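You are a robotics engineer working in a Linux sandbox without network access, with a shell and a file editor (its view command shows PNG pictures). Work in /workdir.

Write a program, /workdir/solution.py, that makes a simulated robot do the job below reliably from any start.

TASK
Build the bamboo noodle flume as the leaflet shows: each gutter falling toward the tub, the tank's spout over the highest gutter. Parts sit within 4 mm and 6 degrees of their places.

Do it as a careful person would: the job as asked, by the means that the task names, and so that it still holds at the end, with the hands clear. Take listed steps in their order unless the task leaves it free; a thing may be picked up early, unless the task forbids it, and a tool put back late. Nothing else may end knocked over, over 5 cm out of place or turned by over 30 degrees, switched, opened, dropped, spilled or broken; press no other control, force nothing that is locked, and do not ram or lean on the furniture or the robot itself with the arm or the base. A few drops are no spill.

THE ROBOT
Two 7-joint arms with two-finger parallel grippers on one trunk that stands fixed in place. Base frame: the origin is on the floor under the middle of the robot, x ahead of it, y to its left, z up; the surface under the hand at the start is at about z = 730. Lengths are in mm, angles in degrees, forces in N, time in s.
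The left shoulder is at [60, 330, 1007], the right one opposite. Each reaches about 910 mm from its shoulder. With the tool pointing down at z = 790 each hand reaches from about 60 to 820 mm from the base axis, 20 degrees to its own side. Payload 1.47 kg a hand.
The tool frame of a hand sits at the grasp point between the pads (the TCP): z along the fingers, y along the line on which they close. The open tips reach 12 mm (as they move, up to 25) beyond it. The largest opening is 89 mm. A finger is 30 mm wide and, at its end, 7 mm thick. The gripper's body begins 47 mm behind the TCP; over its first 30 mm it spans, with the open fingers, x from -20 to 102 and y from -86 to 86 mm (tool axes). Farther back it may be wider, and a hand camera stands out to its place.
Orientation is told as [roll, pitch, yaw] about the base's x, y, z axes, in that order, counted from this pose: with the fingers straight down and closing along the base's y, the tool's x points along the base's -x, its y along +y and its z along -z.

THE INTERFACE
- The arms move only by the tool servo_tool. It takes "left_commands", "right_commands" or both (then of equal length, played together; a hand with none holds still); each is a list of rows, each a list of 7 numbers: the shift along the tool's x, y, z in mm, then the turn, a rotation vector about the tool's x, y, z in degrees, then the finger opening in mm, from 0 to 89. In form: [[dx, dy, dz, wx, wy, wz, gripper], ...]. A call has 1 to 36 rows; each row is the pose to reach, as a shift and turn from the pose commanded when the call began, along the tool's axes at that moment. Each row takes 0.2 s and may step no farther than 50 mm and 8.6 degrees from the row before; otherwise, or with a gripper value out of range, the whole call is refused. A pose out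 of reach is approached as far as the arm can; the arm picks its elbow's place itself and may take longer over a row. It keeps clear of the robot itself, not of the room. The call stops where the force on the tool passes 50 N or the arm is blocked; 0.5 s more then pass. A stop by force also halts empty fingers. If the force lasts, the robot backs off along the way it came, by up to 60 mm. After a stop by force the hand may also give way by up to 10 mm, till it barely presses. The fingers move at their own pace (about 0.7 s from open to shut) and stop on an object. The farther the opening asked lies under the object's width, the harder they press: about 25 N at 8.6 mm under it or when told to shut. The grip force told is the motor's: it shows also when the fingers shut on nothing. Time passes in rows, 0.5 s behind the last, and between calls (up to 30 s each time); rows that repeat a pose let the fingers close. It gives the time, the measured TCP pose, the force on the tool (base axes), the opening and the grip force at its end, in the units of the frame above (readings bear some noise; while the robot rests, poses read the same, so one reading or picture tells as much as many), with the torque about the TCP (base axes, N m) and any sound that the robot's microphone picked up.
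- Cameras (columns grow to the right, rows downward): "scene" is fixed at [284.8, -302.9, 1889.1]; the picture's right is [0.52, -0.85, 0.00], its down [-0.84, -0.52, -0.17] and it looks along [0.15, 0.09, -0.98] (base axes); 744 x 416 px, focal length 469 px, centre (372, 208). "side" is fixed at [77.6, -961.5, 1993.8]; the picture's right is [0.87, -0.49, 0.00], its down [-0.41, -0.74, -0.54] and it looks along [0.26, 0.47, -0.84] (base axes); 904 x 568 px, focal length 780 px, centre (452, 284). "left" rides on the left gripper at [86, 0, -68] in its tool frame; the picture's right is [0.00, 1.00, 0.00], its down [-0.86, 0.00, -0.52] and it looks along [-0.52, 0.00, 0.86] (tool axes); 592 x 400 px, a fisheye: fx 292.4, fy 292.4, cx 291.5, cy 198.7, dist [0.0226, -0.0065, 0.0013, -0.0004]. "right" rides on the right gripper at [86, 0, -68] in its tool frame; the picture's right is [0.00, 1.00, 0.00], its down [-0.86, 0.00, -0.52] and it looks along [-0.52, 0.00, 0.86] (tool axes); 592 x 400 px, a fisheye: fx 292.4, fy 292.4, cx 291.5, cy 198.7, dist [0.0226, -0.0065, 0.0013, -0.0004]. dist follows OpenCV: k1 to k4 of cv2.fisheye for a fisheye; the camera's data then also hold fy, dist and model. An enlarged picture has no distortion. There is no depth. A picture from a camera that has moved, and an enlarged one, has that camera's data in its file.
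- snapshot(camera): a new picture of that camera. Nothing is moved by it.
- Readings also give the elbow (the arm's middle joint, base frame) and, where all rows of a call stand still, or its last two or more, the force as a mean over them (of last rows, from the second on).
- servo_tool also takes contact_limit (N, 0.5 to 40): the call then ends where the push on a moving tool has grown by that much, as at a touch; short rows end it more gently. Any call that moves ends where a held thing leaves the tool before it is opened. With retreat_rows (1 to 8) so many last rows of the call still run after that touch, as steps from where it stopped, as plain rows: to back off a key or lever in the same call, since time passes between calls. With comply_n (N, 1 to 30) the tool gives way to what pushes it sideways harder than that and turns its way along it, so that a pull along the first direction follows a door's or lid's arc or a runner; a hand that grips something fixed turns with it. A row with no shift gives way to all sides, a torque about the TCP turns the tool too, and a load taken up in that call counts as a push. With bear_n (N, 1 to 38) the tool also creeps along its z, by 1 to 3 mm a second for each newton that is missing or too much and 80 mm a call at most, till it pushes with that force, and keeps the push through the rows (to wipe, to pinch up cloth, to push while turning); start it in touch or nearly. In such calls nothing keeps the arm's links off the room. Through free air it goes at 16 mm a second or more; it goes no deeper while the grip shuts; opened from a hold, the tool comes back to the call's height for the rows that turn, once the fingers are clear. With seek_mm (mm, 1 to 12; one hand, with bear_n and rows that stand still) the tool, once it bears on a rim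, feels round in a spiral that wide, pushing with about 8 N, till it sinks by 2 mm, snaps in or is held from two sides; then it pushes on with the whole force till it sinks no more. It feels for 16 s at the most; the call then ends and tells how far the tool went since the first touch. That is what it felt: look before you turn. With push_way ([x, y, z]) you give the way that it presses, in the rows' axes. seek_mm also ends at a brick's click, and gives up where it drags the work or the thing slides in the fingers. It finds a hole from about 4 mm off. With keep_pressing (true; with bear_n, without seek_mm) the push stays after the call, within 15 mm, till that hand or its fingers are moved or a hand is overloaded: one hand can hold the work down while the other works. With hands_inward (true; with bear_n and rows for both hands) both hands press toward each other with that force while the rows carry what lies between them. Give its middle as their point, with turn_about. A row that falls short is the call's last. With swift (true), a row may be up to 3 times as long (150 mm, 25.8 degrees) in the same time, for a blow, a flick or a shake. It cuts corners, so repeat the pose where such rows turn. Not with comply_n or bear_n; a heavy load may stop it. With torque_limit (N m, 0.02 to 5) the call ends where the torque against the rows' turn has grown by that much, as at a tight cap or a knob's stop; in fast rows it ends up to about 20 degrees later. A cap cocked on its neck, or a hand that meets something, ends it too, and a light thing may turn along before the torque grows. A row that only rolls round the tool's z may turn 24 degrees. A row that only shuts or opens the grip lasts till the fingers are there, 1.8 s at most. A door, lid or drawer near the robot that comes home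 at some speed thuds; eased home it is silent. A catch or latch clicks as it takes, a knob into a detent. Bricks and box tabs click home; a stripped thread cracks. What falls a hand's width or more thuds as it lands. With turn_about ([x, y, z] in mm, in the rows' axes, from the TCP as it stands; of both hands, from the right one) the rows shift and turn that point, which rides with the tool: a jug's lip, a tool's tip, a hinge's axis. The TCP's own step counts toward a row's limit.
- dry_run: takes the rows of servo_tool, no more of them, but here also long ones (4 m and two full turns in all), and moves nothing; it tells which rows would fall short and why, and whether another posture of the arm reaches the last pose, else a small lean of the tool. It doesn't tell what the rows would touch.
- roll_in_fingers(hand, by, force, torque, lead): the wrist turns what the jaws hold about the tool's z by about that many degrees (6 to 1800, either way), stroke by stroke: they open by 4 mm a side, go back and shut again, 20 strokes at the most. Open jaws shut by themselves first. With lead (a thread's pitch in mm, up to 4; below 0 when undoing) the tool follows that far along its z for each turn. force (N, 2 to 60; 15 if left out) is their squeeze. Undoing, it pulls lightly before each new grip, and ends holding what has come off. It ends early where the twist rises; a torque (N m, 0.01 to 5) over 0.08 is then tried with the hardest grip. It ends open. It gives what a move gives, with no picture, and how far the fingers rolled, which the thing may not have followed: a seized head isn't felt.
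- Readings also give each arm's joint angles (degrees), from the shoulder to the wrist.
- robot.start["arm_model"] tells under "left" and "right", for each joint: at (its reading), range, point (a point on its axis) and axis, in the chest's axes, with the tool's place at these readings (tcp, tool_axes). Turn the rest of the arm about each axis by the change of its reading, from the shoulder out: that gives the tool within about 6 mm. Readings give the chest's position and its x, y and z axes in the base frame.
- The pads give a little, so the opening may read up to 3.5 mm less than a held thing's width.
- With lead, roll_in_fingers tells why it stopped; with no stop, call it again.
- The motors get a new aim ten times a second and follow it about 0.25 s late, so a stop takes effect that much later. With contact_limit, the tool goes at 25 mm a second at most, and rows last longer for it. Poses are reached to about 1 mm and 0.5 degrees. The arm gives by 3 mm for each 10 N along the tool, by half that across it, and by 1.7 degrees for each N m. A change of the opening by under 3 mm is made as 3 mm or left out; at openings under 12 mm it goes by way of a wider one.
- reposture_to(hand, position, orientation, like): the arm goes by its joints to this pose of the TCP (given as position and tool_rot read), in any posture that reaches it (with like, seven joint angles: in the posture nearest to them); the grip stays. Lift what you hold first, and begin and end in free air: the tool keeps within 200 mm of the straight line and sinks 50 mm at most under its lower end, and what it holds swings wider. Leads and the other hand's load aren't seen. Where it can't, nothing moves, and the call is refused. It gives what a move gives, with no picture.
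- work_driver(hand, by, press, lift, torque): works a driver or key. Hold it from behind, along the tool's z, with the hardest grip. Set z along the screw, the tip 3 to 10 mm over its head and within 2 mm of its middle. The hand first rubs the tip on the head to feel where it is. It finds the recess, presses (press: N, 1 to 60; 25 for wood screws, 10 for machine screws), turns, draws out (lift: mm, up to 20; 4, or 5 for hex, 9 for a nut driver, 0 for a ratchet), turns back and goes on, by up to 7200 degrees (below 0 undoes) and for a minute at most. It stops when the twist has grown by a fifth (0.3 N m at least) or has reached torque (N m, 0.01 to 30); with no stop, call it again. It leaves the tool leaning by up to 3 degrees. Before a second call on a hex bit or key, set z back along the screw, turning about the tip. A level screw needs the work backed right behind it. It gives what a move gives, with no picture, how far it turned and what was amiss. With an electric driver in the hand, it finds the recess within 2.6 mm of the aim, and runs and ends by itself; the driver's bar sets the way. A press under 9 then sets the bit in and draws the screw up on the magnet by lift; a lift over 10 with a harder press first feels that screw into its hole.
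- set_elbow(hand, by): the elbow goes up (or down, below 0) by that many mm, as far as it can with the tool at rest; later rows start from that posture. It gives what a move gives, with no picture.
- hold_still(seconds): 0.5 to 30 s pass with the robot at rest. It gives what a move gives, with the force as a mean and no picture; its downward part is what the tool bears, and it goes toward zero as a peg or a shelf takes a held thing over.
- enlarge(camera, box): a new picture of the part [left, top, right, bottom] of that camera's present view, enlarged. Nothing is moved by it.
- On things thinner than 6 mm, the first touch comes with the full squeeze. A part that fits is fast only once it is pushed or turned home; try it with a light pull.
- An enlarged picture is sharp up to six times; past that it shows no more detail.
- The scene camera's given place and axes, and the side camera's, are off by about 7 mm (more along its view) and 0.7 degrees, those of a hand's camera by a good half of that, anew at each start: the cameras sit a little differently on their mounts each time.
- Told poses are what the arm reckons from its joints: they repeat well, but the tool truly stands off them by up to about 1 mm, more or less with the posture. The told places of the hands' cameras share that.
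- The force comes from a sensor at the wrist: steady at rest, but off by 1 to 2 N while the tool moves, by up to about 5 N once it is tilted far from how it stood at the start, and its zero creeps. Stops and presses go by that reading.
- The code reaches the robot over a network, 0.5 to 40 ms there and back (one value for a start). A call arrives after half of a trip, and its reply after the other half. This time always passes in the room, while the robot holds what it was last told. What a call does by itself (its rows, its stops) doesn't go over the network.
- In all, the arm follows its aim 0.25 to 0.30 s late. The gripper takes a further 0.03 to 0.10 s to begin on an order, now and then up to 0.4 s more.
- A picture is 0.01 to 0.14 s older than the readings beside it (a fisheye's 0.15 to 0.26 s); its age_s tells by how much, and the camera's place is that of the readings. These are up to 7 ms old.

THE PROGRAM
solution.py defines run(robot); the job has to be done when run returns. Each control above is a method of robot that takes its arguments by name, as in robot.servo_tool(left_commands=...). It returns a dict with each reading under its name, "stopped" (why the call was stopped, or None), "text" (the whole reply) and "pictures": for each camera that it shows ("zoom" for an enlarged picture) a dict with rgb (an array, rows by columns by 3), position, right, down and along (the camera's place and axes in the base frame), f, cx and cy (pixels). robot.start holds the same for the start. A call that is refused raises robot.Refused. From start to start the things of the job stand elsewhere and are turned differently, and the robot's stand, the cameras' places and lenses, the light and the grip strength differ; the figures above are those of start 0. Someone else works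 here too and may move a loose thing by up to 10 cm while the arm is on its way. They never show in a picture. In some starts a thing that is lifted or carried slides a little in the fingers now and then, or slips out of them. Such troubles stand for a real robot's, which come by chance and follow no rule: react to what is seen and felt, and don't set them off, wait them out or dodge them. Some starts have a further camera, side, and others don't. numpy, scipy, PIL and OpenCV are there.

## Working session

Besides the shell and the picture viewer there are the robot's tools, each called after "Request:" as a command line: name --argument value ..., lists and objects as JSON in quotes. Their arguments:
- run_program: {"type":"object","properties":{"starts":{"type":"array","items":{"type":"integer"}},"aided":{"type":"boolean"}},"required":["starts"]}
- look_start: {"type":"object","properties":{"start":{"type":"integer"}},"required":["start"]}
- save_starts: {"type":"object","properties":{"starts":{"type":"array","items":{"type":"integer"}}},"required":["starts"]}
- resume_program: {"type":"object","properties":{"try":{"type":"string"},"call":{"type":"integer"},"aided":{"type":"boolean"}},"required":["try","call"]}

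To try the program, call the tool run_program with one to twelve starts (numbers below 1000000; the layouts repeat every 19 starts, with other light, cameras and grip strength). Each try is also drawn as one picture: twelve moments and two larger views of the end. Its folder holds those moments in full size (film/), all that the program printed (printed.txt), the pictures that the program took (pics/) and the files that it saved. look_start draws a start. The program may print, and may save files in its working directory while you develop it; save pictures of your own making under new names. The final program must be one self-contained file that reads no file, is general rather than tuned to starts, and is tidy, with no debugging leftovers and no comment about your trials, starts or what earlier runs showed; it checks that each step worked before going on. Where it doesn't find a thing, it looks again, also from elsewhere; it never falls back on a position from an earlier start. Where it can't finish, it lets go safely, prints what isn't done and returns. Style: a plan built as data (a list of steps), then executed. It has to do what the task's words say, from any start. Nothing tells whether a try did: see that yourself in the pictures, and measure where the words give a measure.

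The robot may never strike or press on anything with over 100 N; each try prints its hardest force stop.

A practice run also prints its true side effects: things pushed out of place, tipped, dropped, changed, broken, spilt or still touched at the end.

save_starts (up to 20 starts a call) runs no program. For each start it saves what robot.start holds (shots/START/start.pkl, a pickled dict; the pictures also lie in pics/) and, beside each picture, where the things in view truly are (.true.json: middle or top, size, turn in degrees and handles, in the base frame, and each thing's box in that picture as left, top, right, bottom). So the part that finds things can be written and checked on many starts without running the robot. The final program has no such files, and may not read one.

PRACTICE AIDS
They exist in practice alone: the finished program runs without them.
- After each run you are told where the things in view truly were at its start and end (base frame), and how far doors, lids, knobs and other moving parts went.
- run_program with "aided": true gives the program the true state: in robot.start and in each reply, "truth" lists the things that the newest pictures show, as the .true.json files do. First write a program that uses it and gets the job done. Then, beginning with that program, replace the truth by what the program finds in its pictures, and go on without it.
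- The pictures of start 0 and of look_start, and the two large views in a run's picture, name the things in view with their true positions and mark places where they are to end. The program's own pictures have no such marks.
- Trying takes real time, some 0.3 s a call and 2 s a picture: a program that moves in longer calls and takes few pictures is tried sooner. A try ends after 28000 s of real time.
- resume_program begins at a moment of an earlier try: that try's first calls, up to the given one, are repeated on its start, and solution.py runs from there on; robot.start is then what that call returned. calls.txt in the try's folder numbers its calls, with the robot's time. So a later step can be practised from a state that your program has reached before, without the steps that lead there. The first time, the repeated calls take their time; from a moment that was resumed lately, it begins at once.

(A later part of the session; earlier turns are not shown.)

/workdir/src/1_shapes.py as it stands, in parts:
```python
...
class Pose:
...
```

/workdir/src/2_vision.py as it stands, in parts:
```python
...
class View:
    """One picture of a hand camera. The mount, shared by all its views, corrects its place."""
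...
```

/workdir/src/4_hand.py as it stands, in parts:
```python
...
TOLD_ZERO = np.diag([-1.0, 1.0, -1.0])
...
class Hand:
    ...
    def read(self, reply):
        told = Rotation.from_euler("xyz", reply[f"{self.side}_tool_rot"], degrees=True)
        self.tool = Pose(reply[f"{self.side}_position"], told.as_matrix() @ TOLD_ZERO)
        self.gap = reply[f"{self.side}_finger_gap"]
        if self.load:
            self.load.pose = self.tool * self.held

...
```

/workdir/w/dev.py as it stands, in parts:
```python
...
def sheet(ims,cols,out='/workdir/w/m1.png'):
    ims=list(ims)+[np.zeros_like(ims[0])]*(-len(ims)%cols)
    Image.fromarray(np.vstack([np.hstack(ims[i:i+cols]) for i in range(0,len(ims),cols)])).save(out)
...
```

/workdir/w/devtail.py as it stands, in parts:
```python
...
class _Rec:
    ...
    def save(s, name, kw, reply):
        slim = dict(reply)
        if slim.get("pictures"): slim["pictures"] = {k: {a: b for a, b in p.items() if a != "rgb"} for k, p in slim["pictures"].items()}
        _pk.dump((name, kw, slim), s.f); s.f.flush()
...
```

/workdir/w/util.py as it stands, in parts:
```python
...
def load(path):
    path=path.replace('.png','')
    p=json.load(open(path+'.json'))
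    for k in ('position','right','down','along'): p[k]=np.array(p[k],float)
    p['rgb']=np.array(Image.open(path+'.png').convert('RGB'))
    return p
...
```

```bash
cd /workdir && wc -l runs/010_*/log.txt && cat runs/010_start3/printed.txt && grep -v "robot:" runs/010_start3/log.txt | cut -c1-150 | sed -n 1,200p
```

```text
   811 runs/010_start0/log.txt
   586 runs/010_start2/log.txt
   503 runs/010_start3/log.txt
   457 runs/010_start9/log.txt
  2357 total
post 6: the long post slipped out of the fingers
post 1: the right arm didn't arrive (out of reach)
post 1: the right arm didn't arrive (out of reach)
post 1: things were moved
post 1: no hand can bring the short post to its place
post 1: no hand can bring the short post to its place
post 1: no hand can bring the short post to its place
middle gutter: the gutter doesn't go into its place
Not done: post 1, lowest gutter
  36 found <board [542.4 -319.4 730.0] y-90.2 t0> 0.98
  36 found <leaflet [726.0 -300.0 730.0] y-8.0 t0> 0.85
  64 found <rack [407.9 -296.6 730.0] y89.1 t0> 0.93
  64 found <carton [862.0 235.5 730.0] y98.0 t0> 0.76
  64 found <tub [714.1 -713.8 730.0] y0.0 t0> 1.14
  64 found <basket [434.3 -795.3 730.0] y0.0 t0> 1.23
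  64 found <cup [384.3 -615.7 730.0] y0.0 t0> 1.03
  64 found <cup [400.8 -50.8 730.0] y0.0 t0> 1.00
  64 found <lid [407.7 77.5 730.0] y0.0 t0> 1.21
  64 found <tank [577.1 129.7 730.0] y-52.1 t0> 1.12
  64 found <gutter [295.9 -510.3 730.0] y-92.6 t0> 1.17
  64 found <gutter [311.3 -304.7 730.0] y-102.6 t0> 1.16
  64 found <gutter [326.6 -102.3 730.0] y-89.2 t0> 1.06
  64 found <long post [408.6 -240.2 737.0] y0.0 t0> 1.30
  64 found <long post [405.9 -408.7 737.0] y0.0 t0> 1.22
  64 found <medium post [404.6 -464.1 737.0] y0.0 t0> 1.14
  64 found <tank post [410.4 -128.5 737.0] y0.0 t0> 1.12
  64 found <short post [658.6 -197.3 730.0] y0.0 t0> 1.10
  64 found <short post [313.5 112.0 730.0] y0.0 t0> 0.98
  64 found <medium post [320.8 18.8 730.0] y0.0 t0> 0.90
  64 mounts [3.8 -5.3 -16.6 0.1 -0.2 -0.0] [-0.4 2.3 -2.4 -0.2 -0.3 0.1] <board [539.0 -316.5 730.0] y-90.2 t0>
  70 confirm <tub [714.2 -714.5 730.0] y0.0 t0> 1.00 [0.1 -0.7 0.0] 0.77
  70 plan tub right 0.34 True (662,-720,772 h-84 l-0 r16) (534,-602,782 h-30 l-0 r16)
  74 confirm <tub [713.5 -714.6 730.0] y0.0 t0> 0.96 [-0.7 -0.0 0.0] 0.82
  78 gap 7.60 [-0.4 -0.0 0.4]
  84 load tub 0.94 [1.9 1.6 -1.4] [-0.3 -0.2 0.3]
  84 board 0.98 [-0.3 0.4 -0.3]
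  88 load tub 0.98 [-0.0 0.2 3.4] [2.0 -1.2 0.0]
  88 board 0.92 [-0.4 0.3 -0.4]
  92 load tub 0.99 [-0.0 0.3 -0.1] [-0.1 0.1 0.0]
  92 board 0.97 [-0.4 0.1 -0.2]
  95 lowered tub True 0.41 [-0.0 -0.6] (0, 0)
 102 verify tub 1.00 [-0.1 -0.7 3.1] [0.2 0.3 0.0]
 105 verify tub 1.00 [-0.1 -0.4 3.4] [0.7 0.2 0.0]
 108 verify tub 1.00 [-0.1 -0.6 3.2] [0.4 0.3 0.0]
 111 confirm <basket [433.6 -796.3 730.0] y0.0 t0> 1.00 [-0.7 -0.9 0.0] 1.00
 111 plan basket right 0.02 True (471,-762,787 h-48 l-0 r-19) (577,-509,808 h-18 l-0 r-19)
 115 confirm <basket [433.9 -796.3 730.0] y0.0 t0> 0.98 [0.3 -0.1 0.0] 1.00
 118 gap 6.00 [0.1 -0.2 -1.0]
 124 load basket 1.00 [2.2 0.1 -0.4] [-0.2 -0.9 -0.3]
 124 board 0.99 [-0.7 -0.5 0.5]
 130 load basket 0.99 [0.1 -0.3 0.0] [0.0 0.1 -0.0]
 130 board 1.00 [-0.4 -0.4 0.6]
 135 lowered basket False 6.29 [-0.4 0.3] (0, 0)
 142 verify basket 0.96 [0.2 -1.6 5.4] [-0.9 -0.4 -0.0]
 145 verify basket 0.95 [0.2 -1.5 5.5] [-1.0 -1.4 0.0]
 148 verify basket 0.94 [0.5 -1.8 5.7] [-1.7 -2.9 0.0]
 151 confirm <tank post [410.5 -128.3 737.0] y0.0 t0> 1.00 [0.1 0.2 0.0] 0.97
 151 plan post 7 right 0.04 True (411,-128,878 h24 l-0 r0) (563,-41,878 h30 l-0 r0)
 155 confirm <tank post [410.3 -128.4 737.0] y0.0 t0> 0.97 [-0.2 -0.1 0.0] 0.96
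 161 gap 28.00 [-0.9 0.9 0.3]
 167 load tank post 0.97 [0.1 1.1 -0.2] [-0.1 -0.5 -0.0]
 167 board 1.00 [0.8 0.0 1.2]
 172 lowered tank post True 0.32 [0.3 0.6] (0, 0)
 179 verify post 7 1.00 [0.0 0.5 0.5] [-0.2 -0.0 -0.0]
 186 confirm <long post [406.7 -241.6 737.0] y0.0 t0> 0.91 [-2.0 -1.4 0.0] 0.97
 186 plan post 6 left 0.38 True (406,-241,849 h-60 l10 r0) (563,-114,849 h-78 l10 r-0)
 190 confirm <long post [406.8 -241.4 737.0] y0.0 t0> 0.94 [0.1 0.2 0.0] 0.99
 195 gap 27.60 [0.7 -0.5 -0.4]
 198 SLIP <long post [561.7 -115.9 850.3] y-18.1 t0> (562,-116,962 h-78 l10 r-0)
 205 found <long post [521.0 -140.0 737.0] y0.0 t0> 0.93
 205 TROUBLE post 6 the long post slipped out of the fingers
 211 confirm <long post [524.9 -138.5 737.0] y0.0 t0> 0.47 [3.9 1.5 0.0] 0.93
 211 plan post 6 right 0.34 True (524,-139,849 h24 l10 r0) (562,-117,849 h54 l10 r0)
 215 confirm <long post [518.8 -141.0 737.0] y0.0 t0> 0.71 [-6.1 -2.5 0.0] 0.97
 218 gap 28.00 [0.2 -0.4 -0.4]
 224 load long post 0.95 [7.8 2.1 -12.4] [0.8 -0.6 0.0]
 224 board 1.00 [0.2 -0.1 0.3]
 230 load long post 0.93 [0.1 0.2 0.2] [0.0 -0.1 -0.0]
 230 board 0.97 [0.5 0.0 0.3]
 235 lowered long post True 0.54 [0.4 0.3] (0, 0)
 242 verify post 6 1.00 [-0.1 0.7 0.7] [-0.3 -0.1 -0.0]
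 245 confirm <long post [405.6 -408.2 737.0] y0.0 t0> 1.00 [-0.3 0.5 0.0] 0.98
 245 plan post 5 right 0.41 True (406,-408,846 h-72 l-0 r0) (563,-196,846 h18 l-0 r0)
 249 confirm <long post [405.1 -408.1 737.0] y0.0 t0> 0.92 [-0.6 0.1 0.0] 0.90
 255 gap 28.00 [-0.5 0.2 -0.1]
 261 load long post 0.79 [-4.5 1.5 -2.4] [0.5 2.7 0.0]
 261 board 0.99 [0.2 -0.2 0.7]
 264 load long post 0.80 [1.3 -0.2 -4.2] [-0.3 -0.0 0.0]
 264 board 0.99 [-0.0 -0.7 0.5]
 270 load long post 0.85 [-6.3 0.1 1.4] [0.1 4.1 0.0]
 270 board 0.99 [0.0 -0.6 0.3]
 272 lowered long post True 6.81 [0.8 0.1] (0, 0)
 275 load long post 0.78 [-6.2 -1.0 2.6] [-0.6 4.0 -0.0]
 275 board 0.99 [-0.2 -0.6 0.6]
 279 load long post 0.69 [0.1 -0.3 -5.2] [-0.2 1.1 0.0]
 279 board 1.00 [0.0 -0.5 0.4]
 285 load long post 0.71 [0.1 0.6 5.4] [0.3 -1.5 -0.0]
 285 board 1.00 [-0.1 -0.7 0.5]
 290 lowered long post True 5.14 [-0.1 -0.1] (0, 0)
 297 verify post 5 0.34 [1.8 6.7 3.5] [-1.4 0.3 -0.0]
 300 verify post 5 0.36 [-0.2 5.5 -4.7] [-1.1 -0.2 -0.0]
 303 verify post 5 0.34 [0.1 6.9 -4.9] [-1.4 0.0 0.0]
 306 confirm <medium post [321.2 19.4 730.0] y0.0 t0> 1.00 [0.4 0.5 0.0] 0.96
 306 plan post 4 right 0.92 True (322,18,810 h108 l10 r0) (562,-257,817 h66 l10 r0)
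 310 confirm <medium post [321.0 19.5 730.0] y0.0 t0> 0.78 [-0.2 0.1 0.0] 0.94
 316 gap 28.00 [-0.4 0.1 0.1]
 322 load medium post 0.89 [0.8 1.9 -0.4] [0.6 -0.8 -0.0]
 322 board 1.00 [0.3 0.3 0.5]
 324 lowered medium post True 0.32 [0.1 0.1] (0, 0)
 331 verify post 4 1.00 [-0.7 0.5 0.5] [-0.0 -0.1 -0.0]
 334 confirm <medium post [404.7 -464.4 737.0] y0.0 t0> 1.00 [0.1 -0.2 0.0] 0.98
 334 plan post 3 right 0.06 True (405,-464,814 h-24 l-0 r0) (562,-336,814 h-6 l-0 r0)
 338 confirm <medium post [404.2 -464.0 737.0] y0.0 t0> 0.96 [-0.5 0.3 0.0] 0.96
 341 gap 28.00 [0.0 0.2 -0.3]
 347 load medium post 0.84 [-1.0 0.6 1.2] [0.2 -0.7 -0.0]
 347 board 0.99 [-0.2 -0.1 -0.0]
 353 load medium post 0.91 [0.2 0.0 -0.7] [0.0 -0.2 -0.0]
 353 board 0.99 [-0.4 -0.2 0.3]
 358 lowered medium post True 10.30 [-0.6 -0.5] (0, 0)
 361 load medium post 0.87 [0.2 -0.0 0.3] [0.0 -0.0 -0.0]
 361 board 0.98 [-0.3 0.1 -0.1]
 363 lowered medium post True 9.34 [-0.7 -0.7] (0, 0)
 366 load medium post 0.82 [-5.0 0.2 -2.7] [0.5 5.8 0.0]
 366 board 0.99 [-0.5 0.2 0.3]
 371 load medium post 0.91 [5.0 0.2 2.4] [-0.2 -6.0 0.0]
 371 board 0.99 [-0.5 -0.2 0.2]
 377 load medium post 0.82 [-2.7 0.3 -4.0] [0.4 5.0 0.0]
 377 board 0.98 [-0.1 -0.2 -0.0]
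 380 lowered medium post True 5.47 [1.3 0.8] [1.6 0.9]
 383 load medium post 0.89 [2.5 -0.7 4.4] [-0.4 -5.0 0.0]
 383 board 0.99 [-0.3 0.0 0.1]
 386 load medium post 0.79 [-3.7 0.5 -3.8] [0.3 5.4 0.0]
 386 board 0.98 [-0.1 -0.2 0.3]
 389 load medium post 0.89 [4.1 -0.0 3.1] [-0.1 -5.7 0.0]
 389 board 0.99 [-0.2 -0.1 0.2]
 392 lowered medium post True 1.35 [-0.9 -0.4] [-1.6 -0.9]
 399 verify post 3 1.00 [0.5 -0.4 0.7] [-0.1 0.1 -0.0]
 403 confirm <short post [314.5 112.0 730.0] y0.0 t0> 1.00 [0.9 0.0 0.0] 0.97
 403 plan post 2 right 1.02 True (315,111,778 h120 l10 r0) (561,-397,785 h66 l10 r0)
 407 confirm <short post [314.2 112.5 730.0] y0.0 t0> 0.95 [-0.3 0.5 0.0] 0.91
 410 gap 27.60 [0.1 0.5 0.9]
 417 load short post 0.95 [-0.7 1.4 2.0] [0.4 -1.2 -0.0]
 417 board 0.99 [0.4 0.1 0.1]
 422 lowered short post True -0.27 [-0.2 -0.5] (0, 0)
 429 verify post 2 1.00 [-0.8 1.0 0.1] [-0.2 -0.1 0.0]
 433 confirm <short post [658.7 -197.0 730.0] y0.0 t0> 1.00 [0.1 0.3 0.0] 0.98
 433 plan post 1 right 3.12 True (659,-197,776 h12 l-0 r0) (561,-476,782 h-78 l-0 r0)
 437 confirm <short post [658.7 -197.2 730.0] y0.0 t0> 0.93 [-0.1 -0.2 0.0] 0.80
 442 gap 27.60 [0.7 -0.2 0.2]
 448 load short post 0.90 [-3.4 -0.1 1.8] [-0.7 -1.2 0.0]
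 448 board 0.95 [-0.2 0.4 -0.0]
 451 load short post 0.85 [1.0 -1.3 -1.5] [1.3 -1.5 -0.0]
 451 board 0.96 [-0.2 0.8 0.0]
 457 load short post 0.85 [-0.7 0.2 0.9] [0.5 0.5 -0.0]
 457 board 0.93 [-0.2 0.7 0.0]
 462 lowered short post True 11.12 [-0.0 -0.3] (0, 0)
 465 load short post 0.87 [1.2 0.9 -1.0] [-1.2 1.1 0.0]
 465 board 0.95 [-0.4 0.7 0.2]
 468 load short post 0.90 [-0.9 -0.8 0.3] [1.0 -1.6 -0.0]
 468 board 0.94 [-0.3 0.9 0.0]
 471 load short post 0.74 [5.6 0.7 -7.2] [-0.7 -4.5 0.0]
 471 board 0.96 [-0.4 0.8 0.2]
 473 lowered short post True 8.50 [-0.6 0.4] (0, 0)
 476 load short post 0.93 [-4.9 0.0 8.7] [-0.3 5.9 -0.0]
 476 board 0.98 [-0.3 -0.3 -0.1]
 479 load short post 0.92 [0.5 -0.8 -0.6] [0.9 -1.1 -0.0]
 479 board 0.91 [-0.4 0.8 -0.1]
 482 load short post 0.97 [-0.7 0.1 0.2] [0.2 0.1 0.0]
 482 board 0.96 [-0.2 0.6 0.2]
 484 lowered short post True 11.04 [2.0 0.9] [1.6 0.9]
 487 load short post 0.91 [0.5 0.7 0.3] [-1.2 1.3 -0.0]
 487 board 0.92 [-0.3 0.9 -0.1]
 493 load short post 0.80 [1.3 0.0 -3.3] [-0.3 -4.3 0.0]
 493 board 0.97 [-0.1 1.1 -0.1]
 499 load short post 0.83 [6.0 -0.2 -5.4] [0.5 -0.4 -0.0]
 499 board 0.98 [-0.4 0.6 -0.1]
 501 lowered short post True 8.88 [-0.4 -1.5] [-1.6 -0.9]
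 504 load short post 0.91 [0.0 -0.1 -0.4] [-0.0 0.1 0.0]
 504 board 0.95 [-0.3 0.1 0.1]
 509 lowered short post True 9.65 [-0.2 -1.1] [0.0 1.8]
 512 load short post 0.92 [-0.1 -0.0 0.8] [0.0 0.2 0.0]
 512 board 0.98 [-0.3 0.3 -0.1]
 516 lowered short post True 8.60 [-0.1 -1.6] [-0.0 -1.8]
 519 load short post 0.85 [0.5 -0.2 -0.3] [-0.0 -0.2 -0.0]
 519 board 0.96 [-0.3 0.3 -0.1]
 523 load short post 0.95 [3.2 -0.0 -0.2] [-0.1 -9.5 0.0]
 523 board 0.96 [-0.1 0.2 0.1]
 529 load short post 0.95 [3.7 -0.2 -3.5] [0.2 -3.6 -0.0]
 529 board 1.00 [-0.4 0.1 -0.1]
 534 lowered short post True 18.44 [-0.8 -1.2] [-1.6 0.9]
 537 load short post 0.92 [0.0 0.2 -0.3] [0.0 -0.0 0.0]
 537 board 1.00 [-1.6 0.5 -0.2]
 539 lowered short post True 17.85 [1.0 -1.7] [1.6 -0.9]
 542 load short post 0.92 [0.3 0.0 -0.1] [-0.2 -0.1 0.0]
 542 board 0.98 [-1.5 0.4 -0.2]
 547 lowered short post True 22.44 [1.7 1.6] [1.6 2.8]
 550 load short post 0.96 [0.3 0.1 0.2] [-0.1 1.7 -0.0]
 550 board 0.98 [-1.4 0.4 -0.1]
 556 load short post 0.99 [0.3 0.1 0.4] [0.1 0.5 0.0]
 556 board 0.97 [-2.3 1.6 -0.1]
 560 lowered short post True 23.07 [-1.3 2.6] [-1.6 2.8]
 563 load short post 0.91 [-0.4 -0.2 1.7] [0.0 3.3 0.0]
 563 board 1.00 [-2.2 1.7 -0.1]
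 569 load short post 0.88 [0.2 0.0 -0.2] [0.1 -0.1 0.0]
 569 board 1.00 [-2.3 1.9 -0.1]
 575 load short post 0.93 [0.1 0.2 -0.3] [-0.0 -0.1 0.0]
 575 board 1.00 [-2.3 1.8 -0.1]
 580 lowered short post True 23.97 [-2.7 0.2] [-3.2 0.0]
 583 load short post 0.93 [0.1 0.2 0.1] [-0.0 0.1 -0.0]
```

```bash
cd /workdir && ls runs/010_start3/pics | tr '\n' ' ' | cut -c1-1500; cat w/mont.py; python3 - <<'E'
from PIL import Image
import numpy as np
fs=['167_right','261_right','347_right','417_right','448_right','224_right']
ims=[np.array(Image.open(f'/workdir/runs/010_start3/pics/{f}.png').convert('RGB')) for f in fs]
Image.fromarray(np.vstack([np.hstack(ims[i:i+2]) for i in range(0,6,2)])).save('/workdir/w/m1.png')
E
```

```text
000_left.json 000_left.png 000_right.json 000_right.png 000_scene.json 000_scene.png 000_side.json 000_side.png 009_left.json 009_left.png 013_left.json 013_left.png 016_left.json 016_left.png 020_left.json 020_left.png 027_right.json 027_right.png 030_right.json 030_right.png 034_right.json 034_right.png 038_right.json 038_right.png 041_right.json 041_right.png 045_right.json 045_right.png 049_right.json 049_right.png 053_right.json 053_right.png 056_right.json 056_right.png 060_right.json 060_right.png 070_left.json 070_left.png 074_left.json 074_left.png 077_left.json 077_left.png 081_left.json 081_left.png 089_right.json 089_right.png 094_right.json 094_right.png 1001_right.json 1001_right.png 1006_right.json 1006_right.png 1018_right.json 1018_right.png 1021_right.json 1021_right.png 1024_right.json 1024_right.png 1027_right.json 1027_right.png 1031_right.json 1031_right.png 1041_right.json 1041_right.png 1047_right.json 1047_right.png 1053_right.json 1053_right.png 105_right.json 105_right.png 1062_right.json 1062_right.png 1065_right.json 1065_right.png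 1071_right.json 1071_right.png 1076_right.json 1076_right.png 1082_right.json 1082_right.png 1086_right.json 1086_right.png 1091_right.json 1091_right.png 1097_right.json 1097_right.png 1102_right.json 1102_right.png 1107_right.json 1107_right.png 110_right.json 110_right.png 1112_right.json 1112_right.png 1118_right.json 1118_right.png 1128_right.json 1128_right.png 1132_right.json 1132_right.png 1135_right.json 1135_r
import sys,glob
from PIL import Image,ImageDraw
def mont(files,out,cols=2,scale=1.0,labels=None):
    ims=[Image.open(f).convert('RGB') for f in files]
    ims=[i.resize((int(i.width*scale),int(i.height*scale)),Image.LANCZOS) for i in ims]
    w=max(i.width for i in ims);h=max(i.height for i in ims)
    rows=(len(ims)+cols-1)//cols
    M=Image.new('RGB',(w*cols,h*rows))
    for k,i in enumerate(ims):
        M.paste(i,((k%cols)*w,(k//cols)*h))
        ImageDraw.Draw(M).text(((k%cols)*w+3,(k//cols)*h+3),labels[k] if labels else files[k][-40:],fill=(255,255,0))
    M.save(out)
if __name__=='__main__':
    mont(sys.argv[4:],sys.argv[1],int(sys.argv[2]),float(sys.argv[3]))Traceback (most recent call last):
  File "<stdin>", line 4, in <module>
    fp = builtins.open(filename, "rb")
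FileNotFoundError: [Errno 2] No such file or directory: '/workdir/runs/010_start3/pics/167_right.png'
```

View /workdir/w/m1.png

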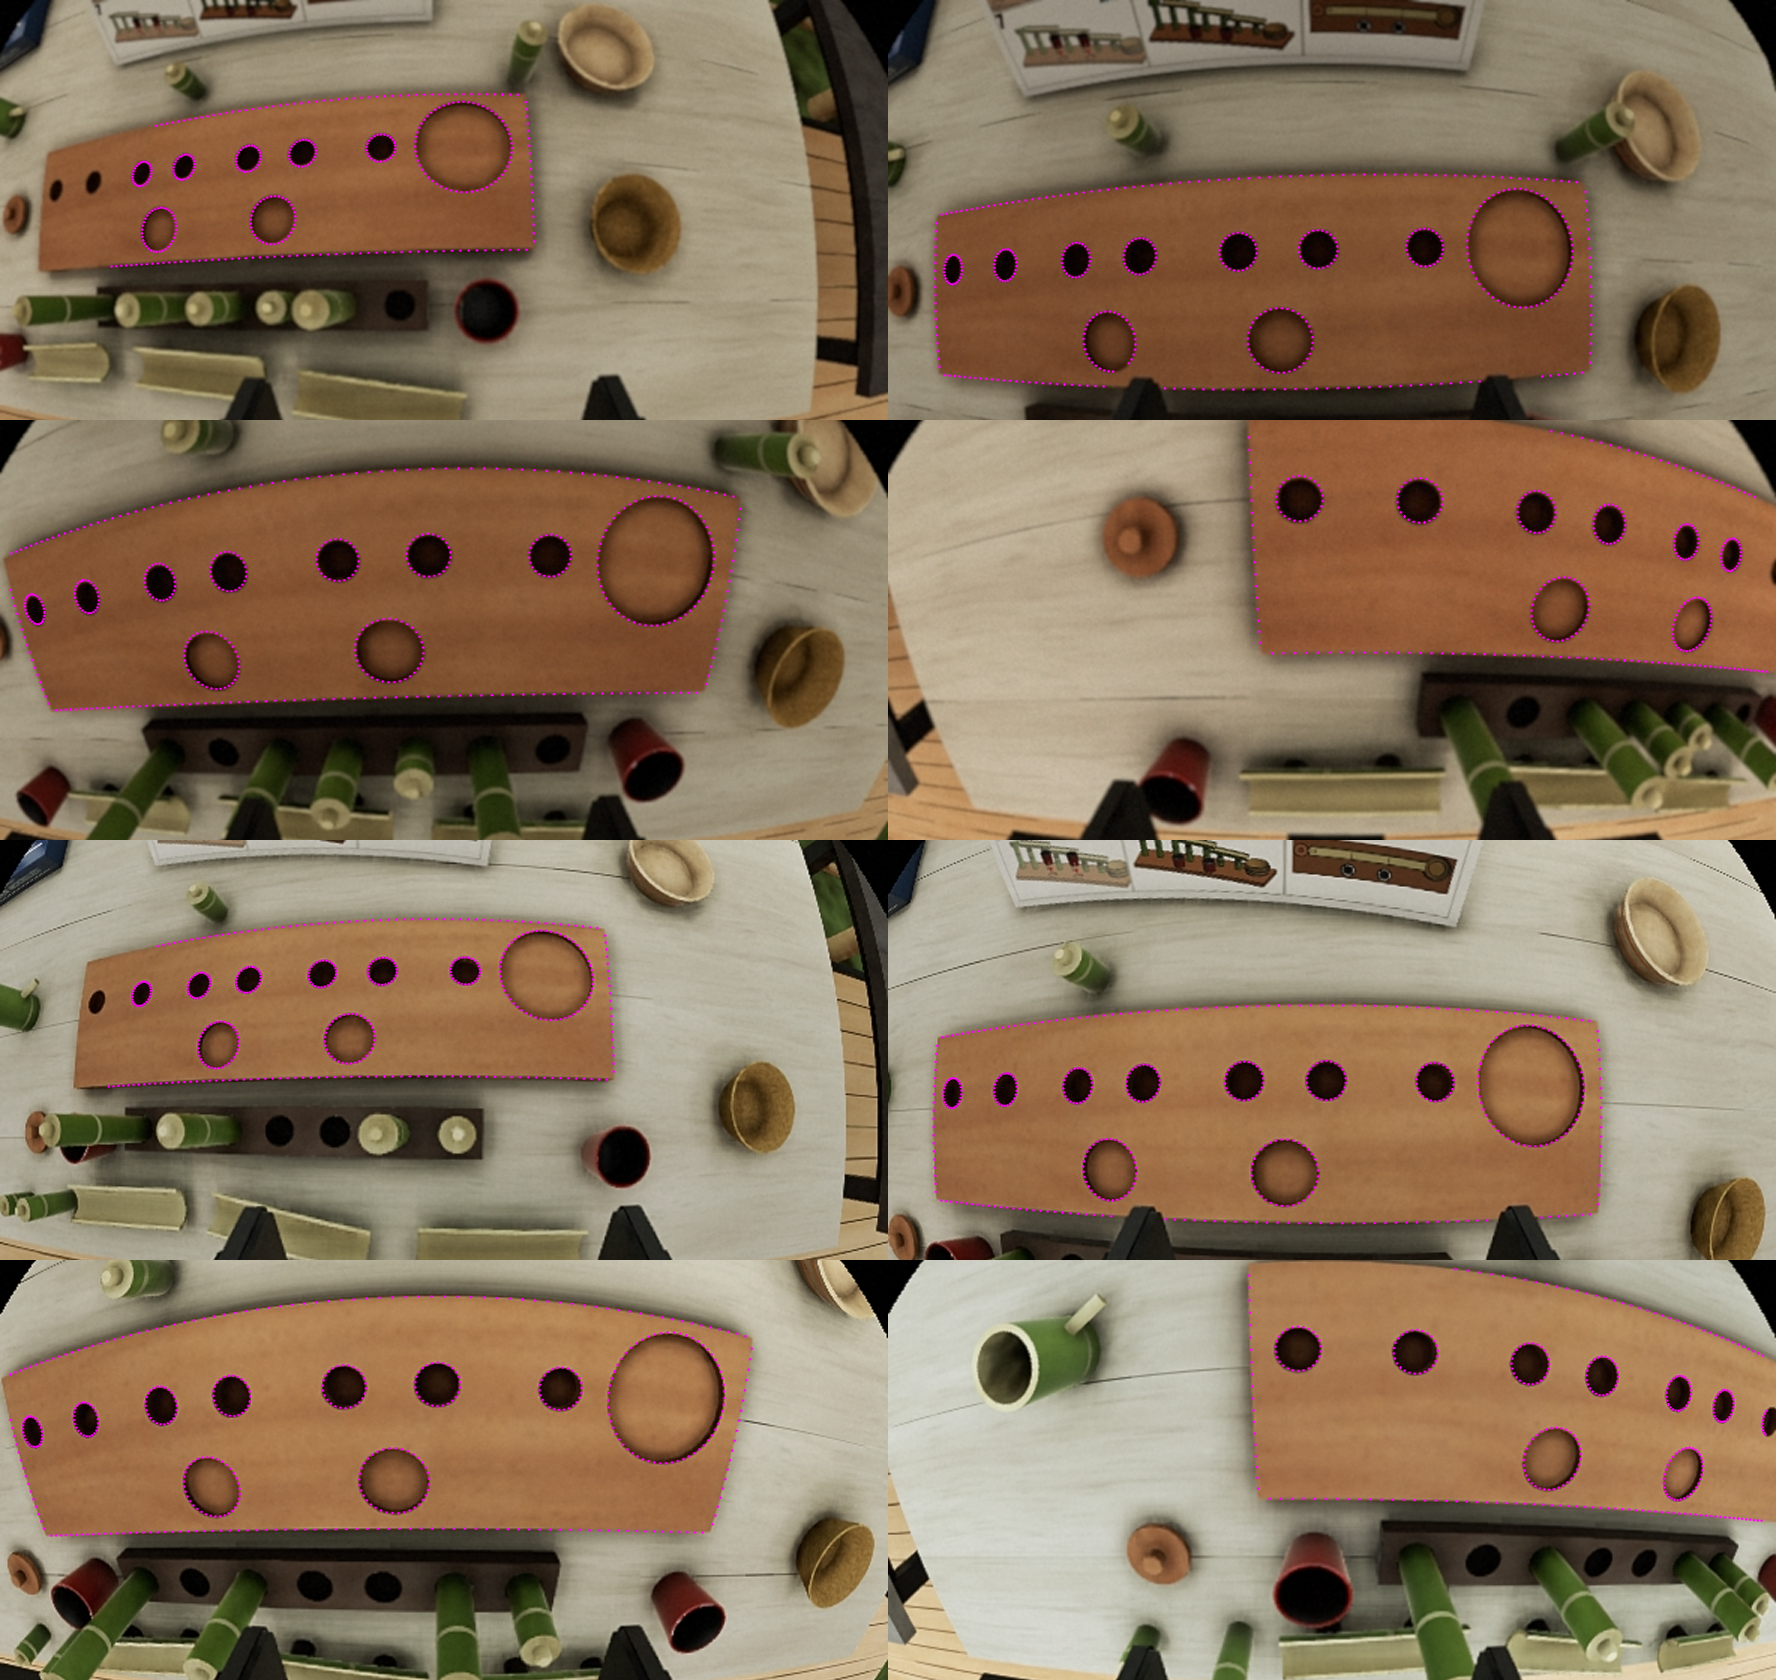

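```bash
cd /workdir && head -c 1200 runs/010_start3/calls.txt; echo; sed -n 160,175p runs/010_start3/calls.txt | cut -c1-220; wc -l runs/010_start3/calls.txt; cat w/util.py; python3 - <<'E'
import pickle
f=open('/workdir/runs/010_start3/rec.pkl','rb'); R=[]
while True:
    try: R.append(pickle.load(f))
    except EOFError: break
print(len(R)); 
sn=[i for i,r in enumerate(R) if r[0]=='snapshot']; print(len(sn), sn[:30])
print(R[167][2].keys()); print(R[167][2]['pictures']); print(R[172][2]['text'])
E
```

```text
1 1.2 s servo_tool
2 4.7 s reposture_to
3 5.5 s servo_tool
4 9.2 s reposture_to
5 13.2 s servo_tool
6 14.3 s hold_still
7 14.3 s snapshot
8 17.4 s servo_tool
9 18.5 s hold_still
10 18.5 s snapshot
11 21.6 s servo_tool
12 22.6 s hold_still
13 22.7 s snapshot
14 25.9 s servo_tool
15 26.9 s hold_still
16 26.9 s snapshot
17 31.6 s servo_tool
18 33.0 s servo_tool
19 36.0 s servo_tool
20 37.1 s hold_still
21 37.1 s snapshot
22 40.2 s servo_tool
23 41.2 s hold_still
24 41.3 s snapshot
25 44.4 s servo_tool
26 45.4 s hold_still
27 45.4 s snapshot
28 48.6 s servo_tool
29 49.7 s hold_still
30 49.7 s snapshot
31 52.8 s servo_tool
32 53.8 s hold_still
33 53.9 s snapshot
34 57.0 s servo_tool
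35 58.0 s hold_still
36 58.0 s snapshot
37 64.0 s servo_tool
38 65.0 s hold_still
39 65.1 s snapshot
40 68.2 s servo_tool
41 69.2 s hold_still
42 69.3 s snapshot
43 72.4 s servo_tool
44 73.4 s hold_still
45 73.5 s snapshot
46 77.4 s servo_tool
47 78.4 s hold_still
48 78.5 s snapshot
49 83.2 s servo_tool
50 84.3 s servo_tool
51 88.9 s servo_tool
52 93.5 s servo_tool
53 94.5 s servo_tool
54 95.6 s hold_still
55 95.6 s snapshot
56 98.7 s servo_tool
57 99.8 s hold_still
58 99.8 s snapshot
59 102.9 s servo_tool
6
160 240.4 s servo_tool
161 241.5 s servo_tool
162 242.9 s servo_tool
163 244.3 s servo_tool
164 246.7 s servo_tool
165 247.8 s servo_tool
166 248.9 s hold_still
167 248.9 s snapshot
168 249.8 s servo_tool
169 250.6 s servo_tool
170 251.3 s servo_tool
171 252.1 s servo_tool
172 255.0 s servo_tool
173 256.2 s servo_tool
174 258.0 s servo_tool
175 258.9 s servo_tool
1273 runs/010_start3/calls.txt
import json,numpy as np,cv2,sys
sys.path.insert(0,'/workdir/w')
from base import proj,rot
from PIL import Image
def load(path):
    path=path.replace('.png','')
    p=json.load(open(path+'.json'))
    for k in ('position','right','down','along'): p[k]=np.array(p[k],float)
    p['rgb']=np.array(Image.open(path+'.png').convert('RGB'))
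    return p
def warp(pic,O,U,V,ur,vr,res):
    us=np.arange(ur[0],ur[1],res);vs=np.arange(vr[0],vr[1],res)
    P=np.asarray(O,float)+us[None,:,None]*np.asarray(U,float)+vs[:,None,None]*np.asarray(V,float)
    m=proj(pic,P).astype(np.float32)-0.5
    return cv2.remap(pic['rgb'],m[...,0],m[...,1],cv2.INTER_CUBIC)
def grid(im,ur,vr,res,step=10):
    im=im.copy()
    for u in range(int(np.ceil(ur[0]/step))*step,int(ur[1]),step):
        x=int((u-ur[0])/res); c=(255,0,0) if u%50==0 else (0,90,255)
        im[::3,x]=c; cv2.putText(im,str(u),(x+1,10+(u//step%2)*10),0,0.33,(255,0,255))
    for v in range(int(np.ceil(vr[0]/step))*step,int(vr[1]),step):
        y=int((v-vr[0])/res); c=(255,0,0) if v%50==0 else (0,90,255)
        im[y,::3]=c; cv2.putText(im,str(v),(0,y),0,0.33,(255,0,255))
    return im
1274
221 [7, 10, 13, 16, 21, 24, 27, 30, 33, 36, 39, 42, 45, 48, 55, 58, 61, 64, 70, 74, 84, 88, 92, 102, 105, 108, 111, 115, 124, 130]
dict_keys(['stopped', 'text', 'taken', 'pictures'])
{'right': {'position': array([638.5,   1.8, 991.1]), 'right': array([ 0.4976, -0.8674,  0.0043]), 'down': array([-0.7454, -0.4251,  0.5137]), 'along': array([-0.4438, -0.2588, -0.858 ]), 'f': 292.4, 'cx': 291.5, 'cy': 198.7, 'fy': 292.4, 'dist': array([ 0.0226, -0.0065,  0.0013, -0.0004]), 'model': 'fisheye', 'age_s': 0.176}}
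clock: 255.0
left_position: [239.1, 639.3, 1081.3]
left_tool_rot: [0.1, 10.1, -120.1]
left_contact_force: [0.3, -0.6, 0.3]
left_ft_torque: [0.08, 0.05, 0.02]
left_finger_gap: 88.8
left_grip_force: 0.0
left_joint angles: [-72.8, -32.5, 9.6, 130.1, 6.3, 72.1, -5.8]
left_elbow: [35.0, 219.1, 1281.8]
right_position: [563.7, -41.0, 878.9]
right_tool_rot: [-0.4, 0.7, -150.7]
right_contact_force: [-0.1, 0.1, 0.2]
right_ft_torque: [-0.05, 0.0, 0.0]
right_finger_gap: 28.0
right_grip_force: 27.5
right_joint angles: [27.4, 25.4, 2.7, 98.1, -0.9, 55.8, 1.0]
right_elbow: [212.9, -247.9, 1249.0]
right joints allow a turn about the tool's z of: [210.0, -210.0]
chest position: [0.1, -0.1, 1007.2]
chest axes: [[1.0, 0.0, 0.0], [0.0, 1.0, 0.0], [0.0, 0.0, 1.0]]
stopped in row 11 (right hand): the force on the tool changed by as much as was asked; the commanded pose now lies on the row's line, as far along as the tool got
```

```bash
cd /workdir && cat >> w/dev.py <<'E'

import pickle,os
class Run:
    """Recorded calls of a try, with the pictures."""
    def __init__(s,name):
        s.dir=f'/workdir/runs/{name}'; s.R=[]; f=open(s.dir+'/rec.pkl','rb')
        while True:
            try: s.R.append(pickle.load(f))
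            except Exception: break
        fs=sorted([x for x in glob.glob(s.dir+'/pics/*.png') if not os.path.basename(x).startswith('000')],key=lambda x:int(os.path.basename(x).split('_')[0]))
        sn=[i for i,r in enumerate(s.R) if r[0] in('snapshot','enlarge')]
        if len(fs)!=len(sn): print('pics',len(fs),'snaps',len(sn))
        s.files=dict(zip(sn,fs)) if len(fs)<=len(sn) else dict(zip(sn,fs[-len(sn):]))
        s.log=open(s.dir+'/log.txt').read().split('\n')
        m=[l for l in s.log if ' mounts ' in l]
        s.mounts={'left':np.zeros(6),'right':np.zeros(6)}
        if m:
            a=re.findall(r'\[([^\]]*)\]',m[0]); s.mounts={'left':np.array(a[0].split(),float),'right':np.array(a[1].split(),float)}
    def reading(s,n,side):
        while f'{side}_position' not in s.R[n][2]: n-=1
        r=s.R[n][2]
        return Pose(r[f'{side}_position'],Rotation.from_euler('xyz',r[f'{side}_tool_rot'],degrees=True).as_matrix()@TOLD_ZERO),r[f'{side}_finger_gap']
    def rgb(s,n): return np.array(Image.open(s.files[n]).convert('RGB'))
    def picture(s,n):
        p=dict(next(iter(s.R[n][2]['pictures'].values()))); p['rgb']=s.rgb(n); return p
    def view(s,n):
        side=s.R[n][1]['camera']; tool,gap=s.reading(n,side)
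        return View(s.picture(n),tool,gap,s.mounts[side])
def label(im,text):
    im=np.ascontiguousarray(im); cv2.putText(im,str(text),(4,16),0,0.55,(255,255,0),1,cv2.LINE_AA); return im
E
OMP_NUM_THREADS=1 python3 - <<'E'
exec(open('/workdir/w/dev.py').read())
r=Run('010_start3')
sheet([label(r.rgb(n),n) for n in (167,224,261,347,417,448,471,523,560)],3)
E
```

```text
Traceback (most recent call last):
  File "<stdin>", line 3, in <module>
  File "<string>", line 61, in rgb
KeyError: 560
```

View /workdir/w/m1.png

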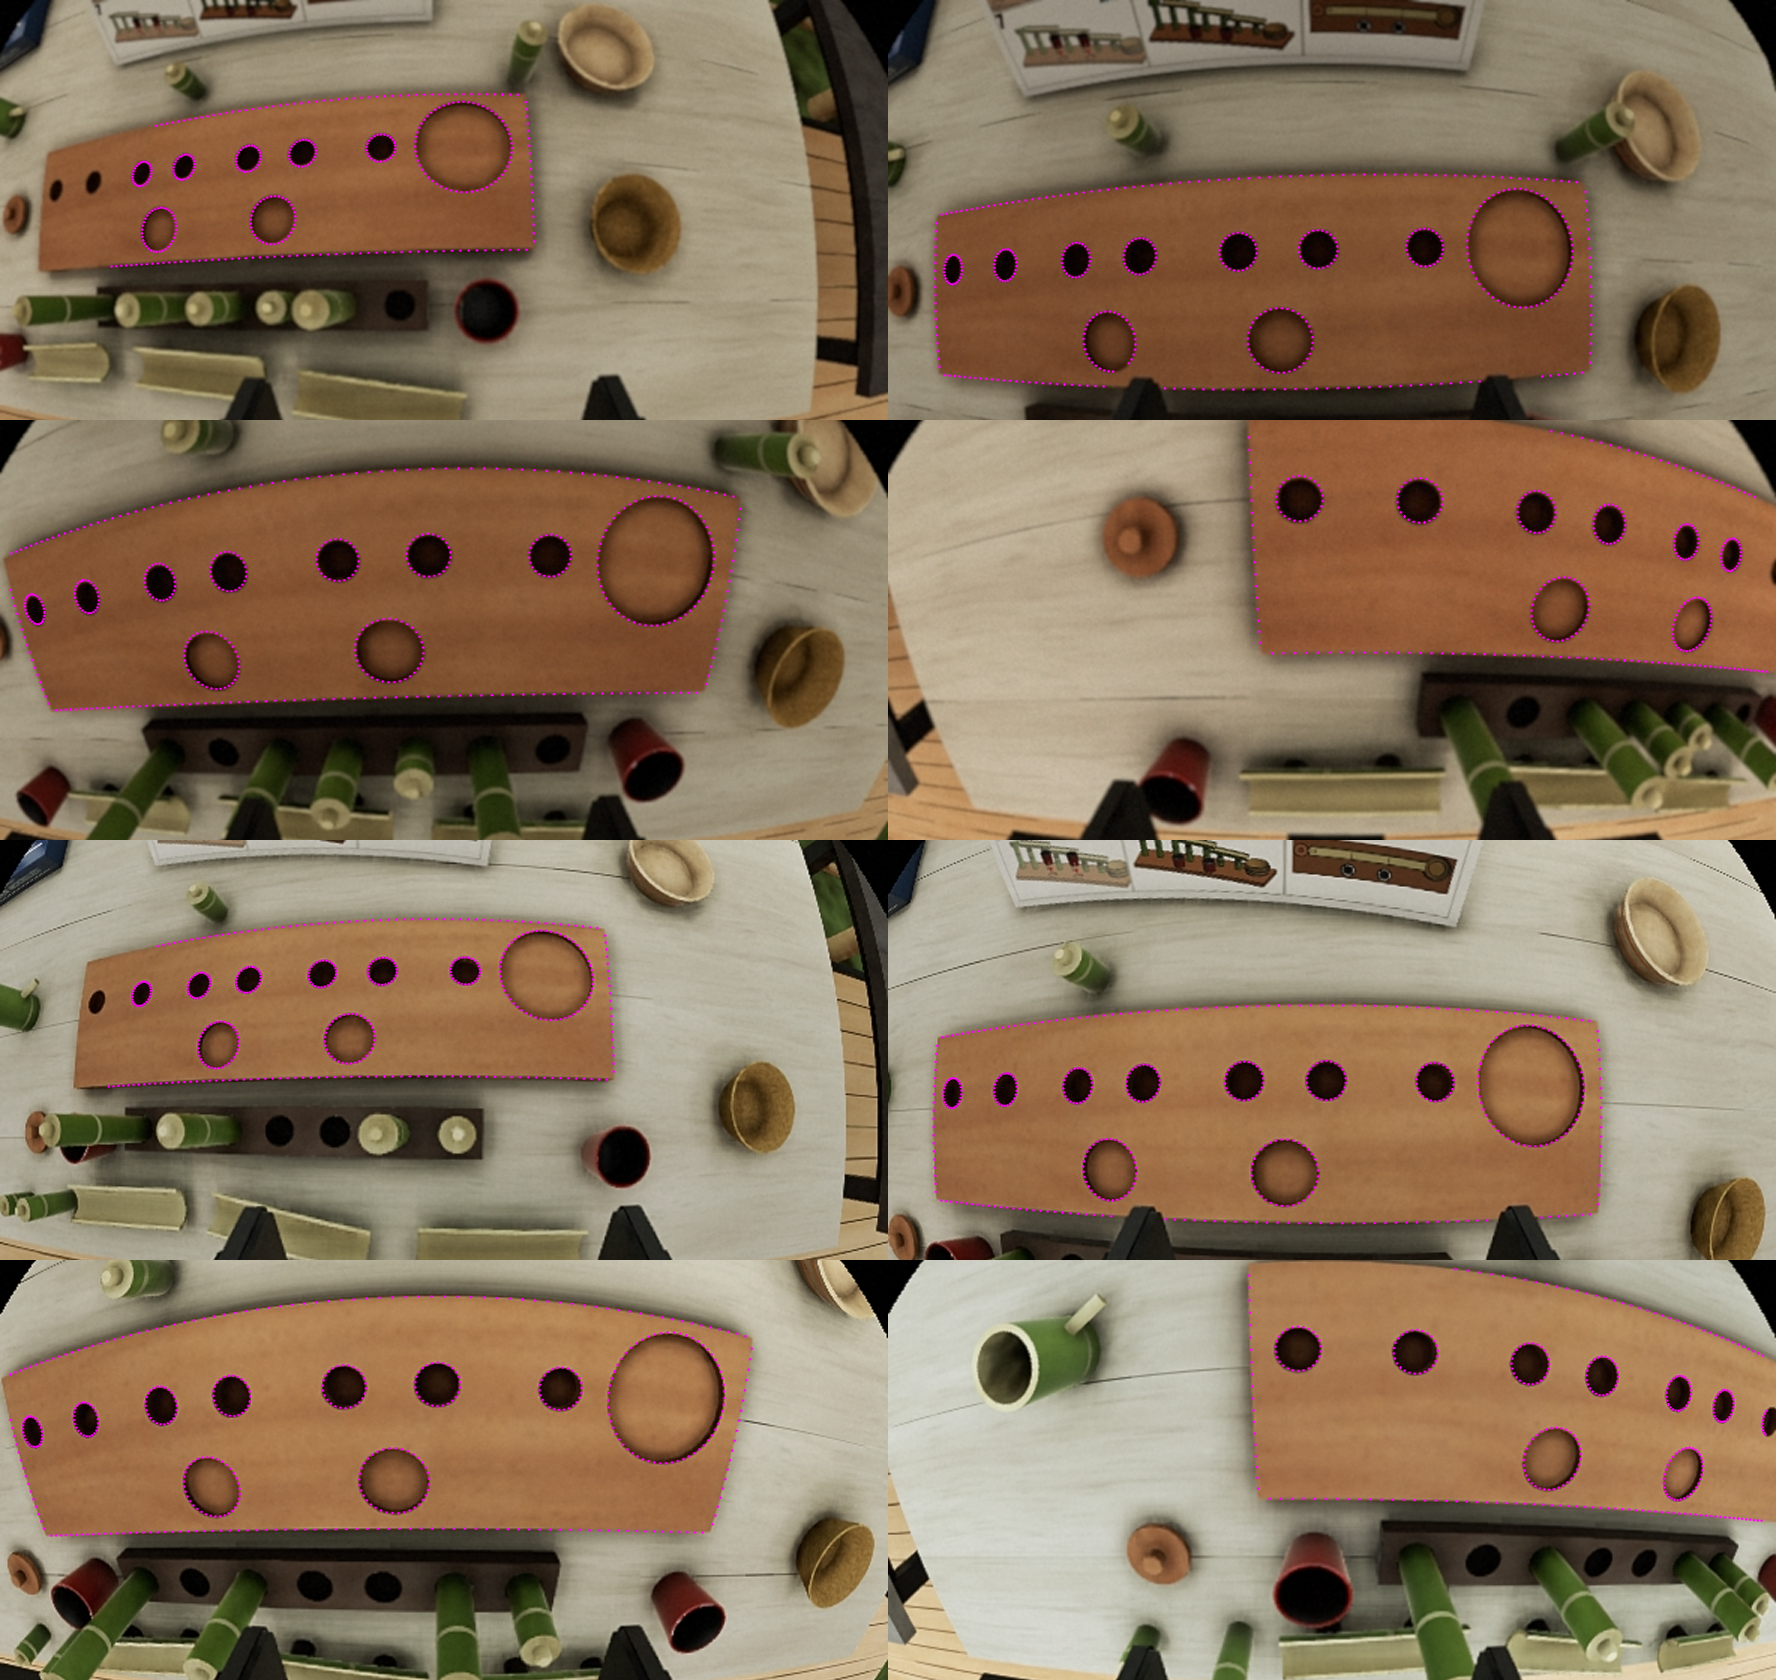

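```bash
cd /workdir && rm w/m1.png; OMP_NUM_THREADS=1 python3 - <<'E'
exec(open('/workdir/w/dev.py').read())
r=Run('010_start3')
sheet([label(r.rgb(n),n) for n in (167,224,261,347,417,448,471,523,563)],3)
print('ok')
E
```

```text
ok
```

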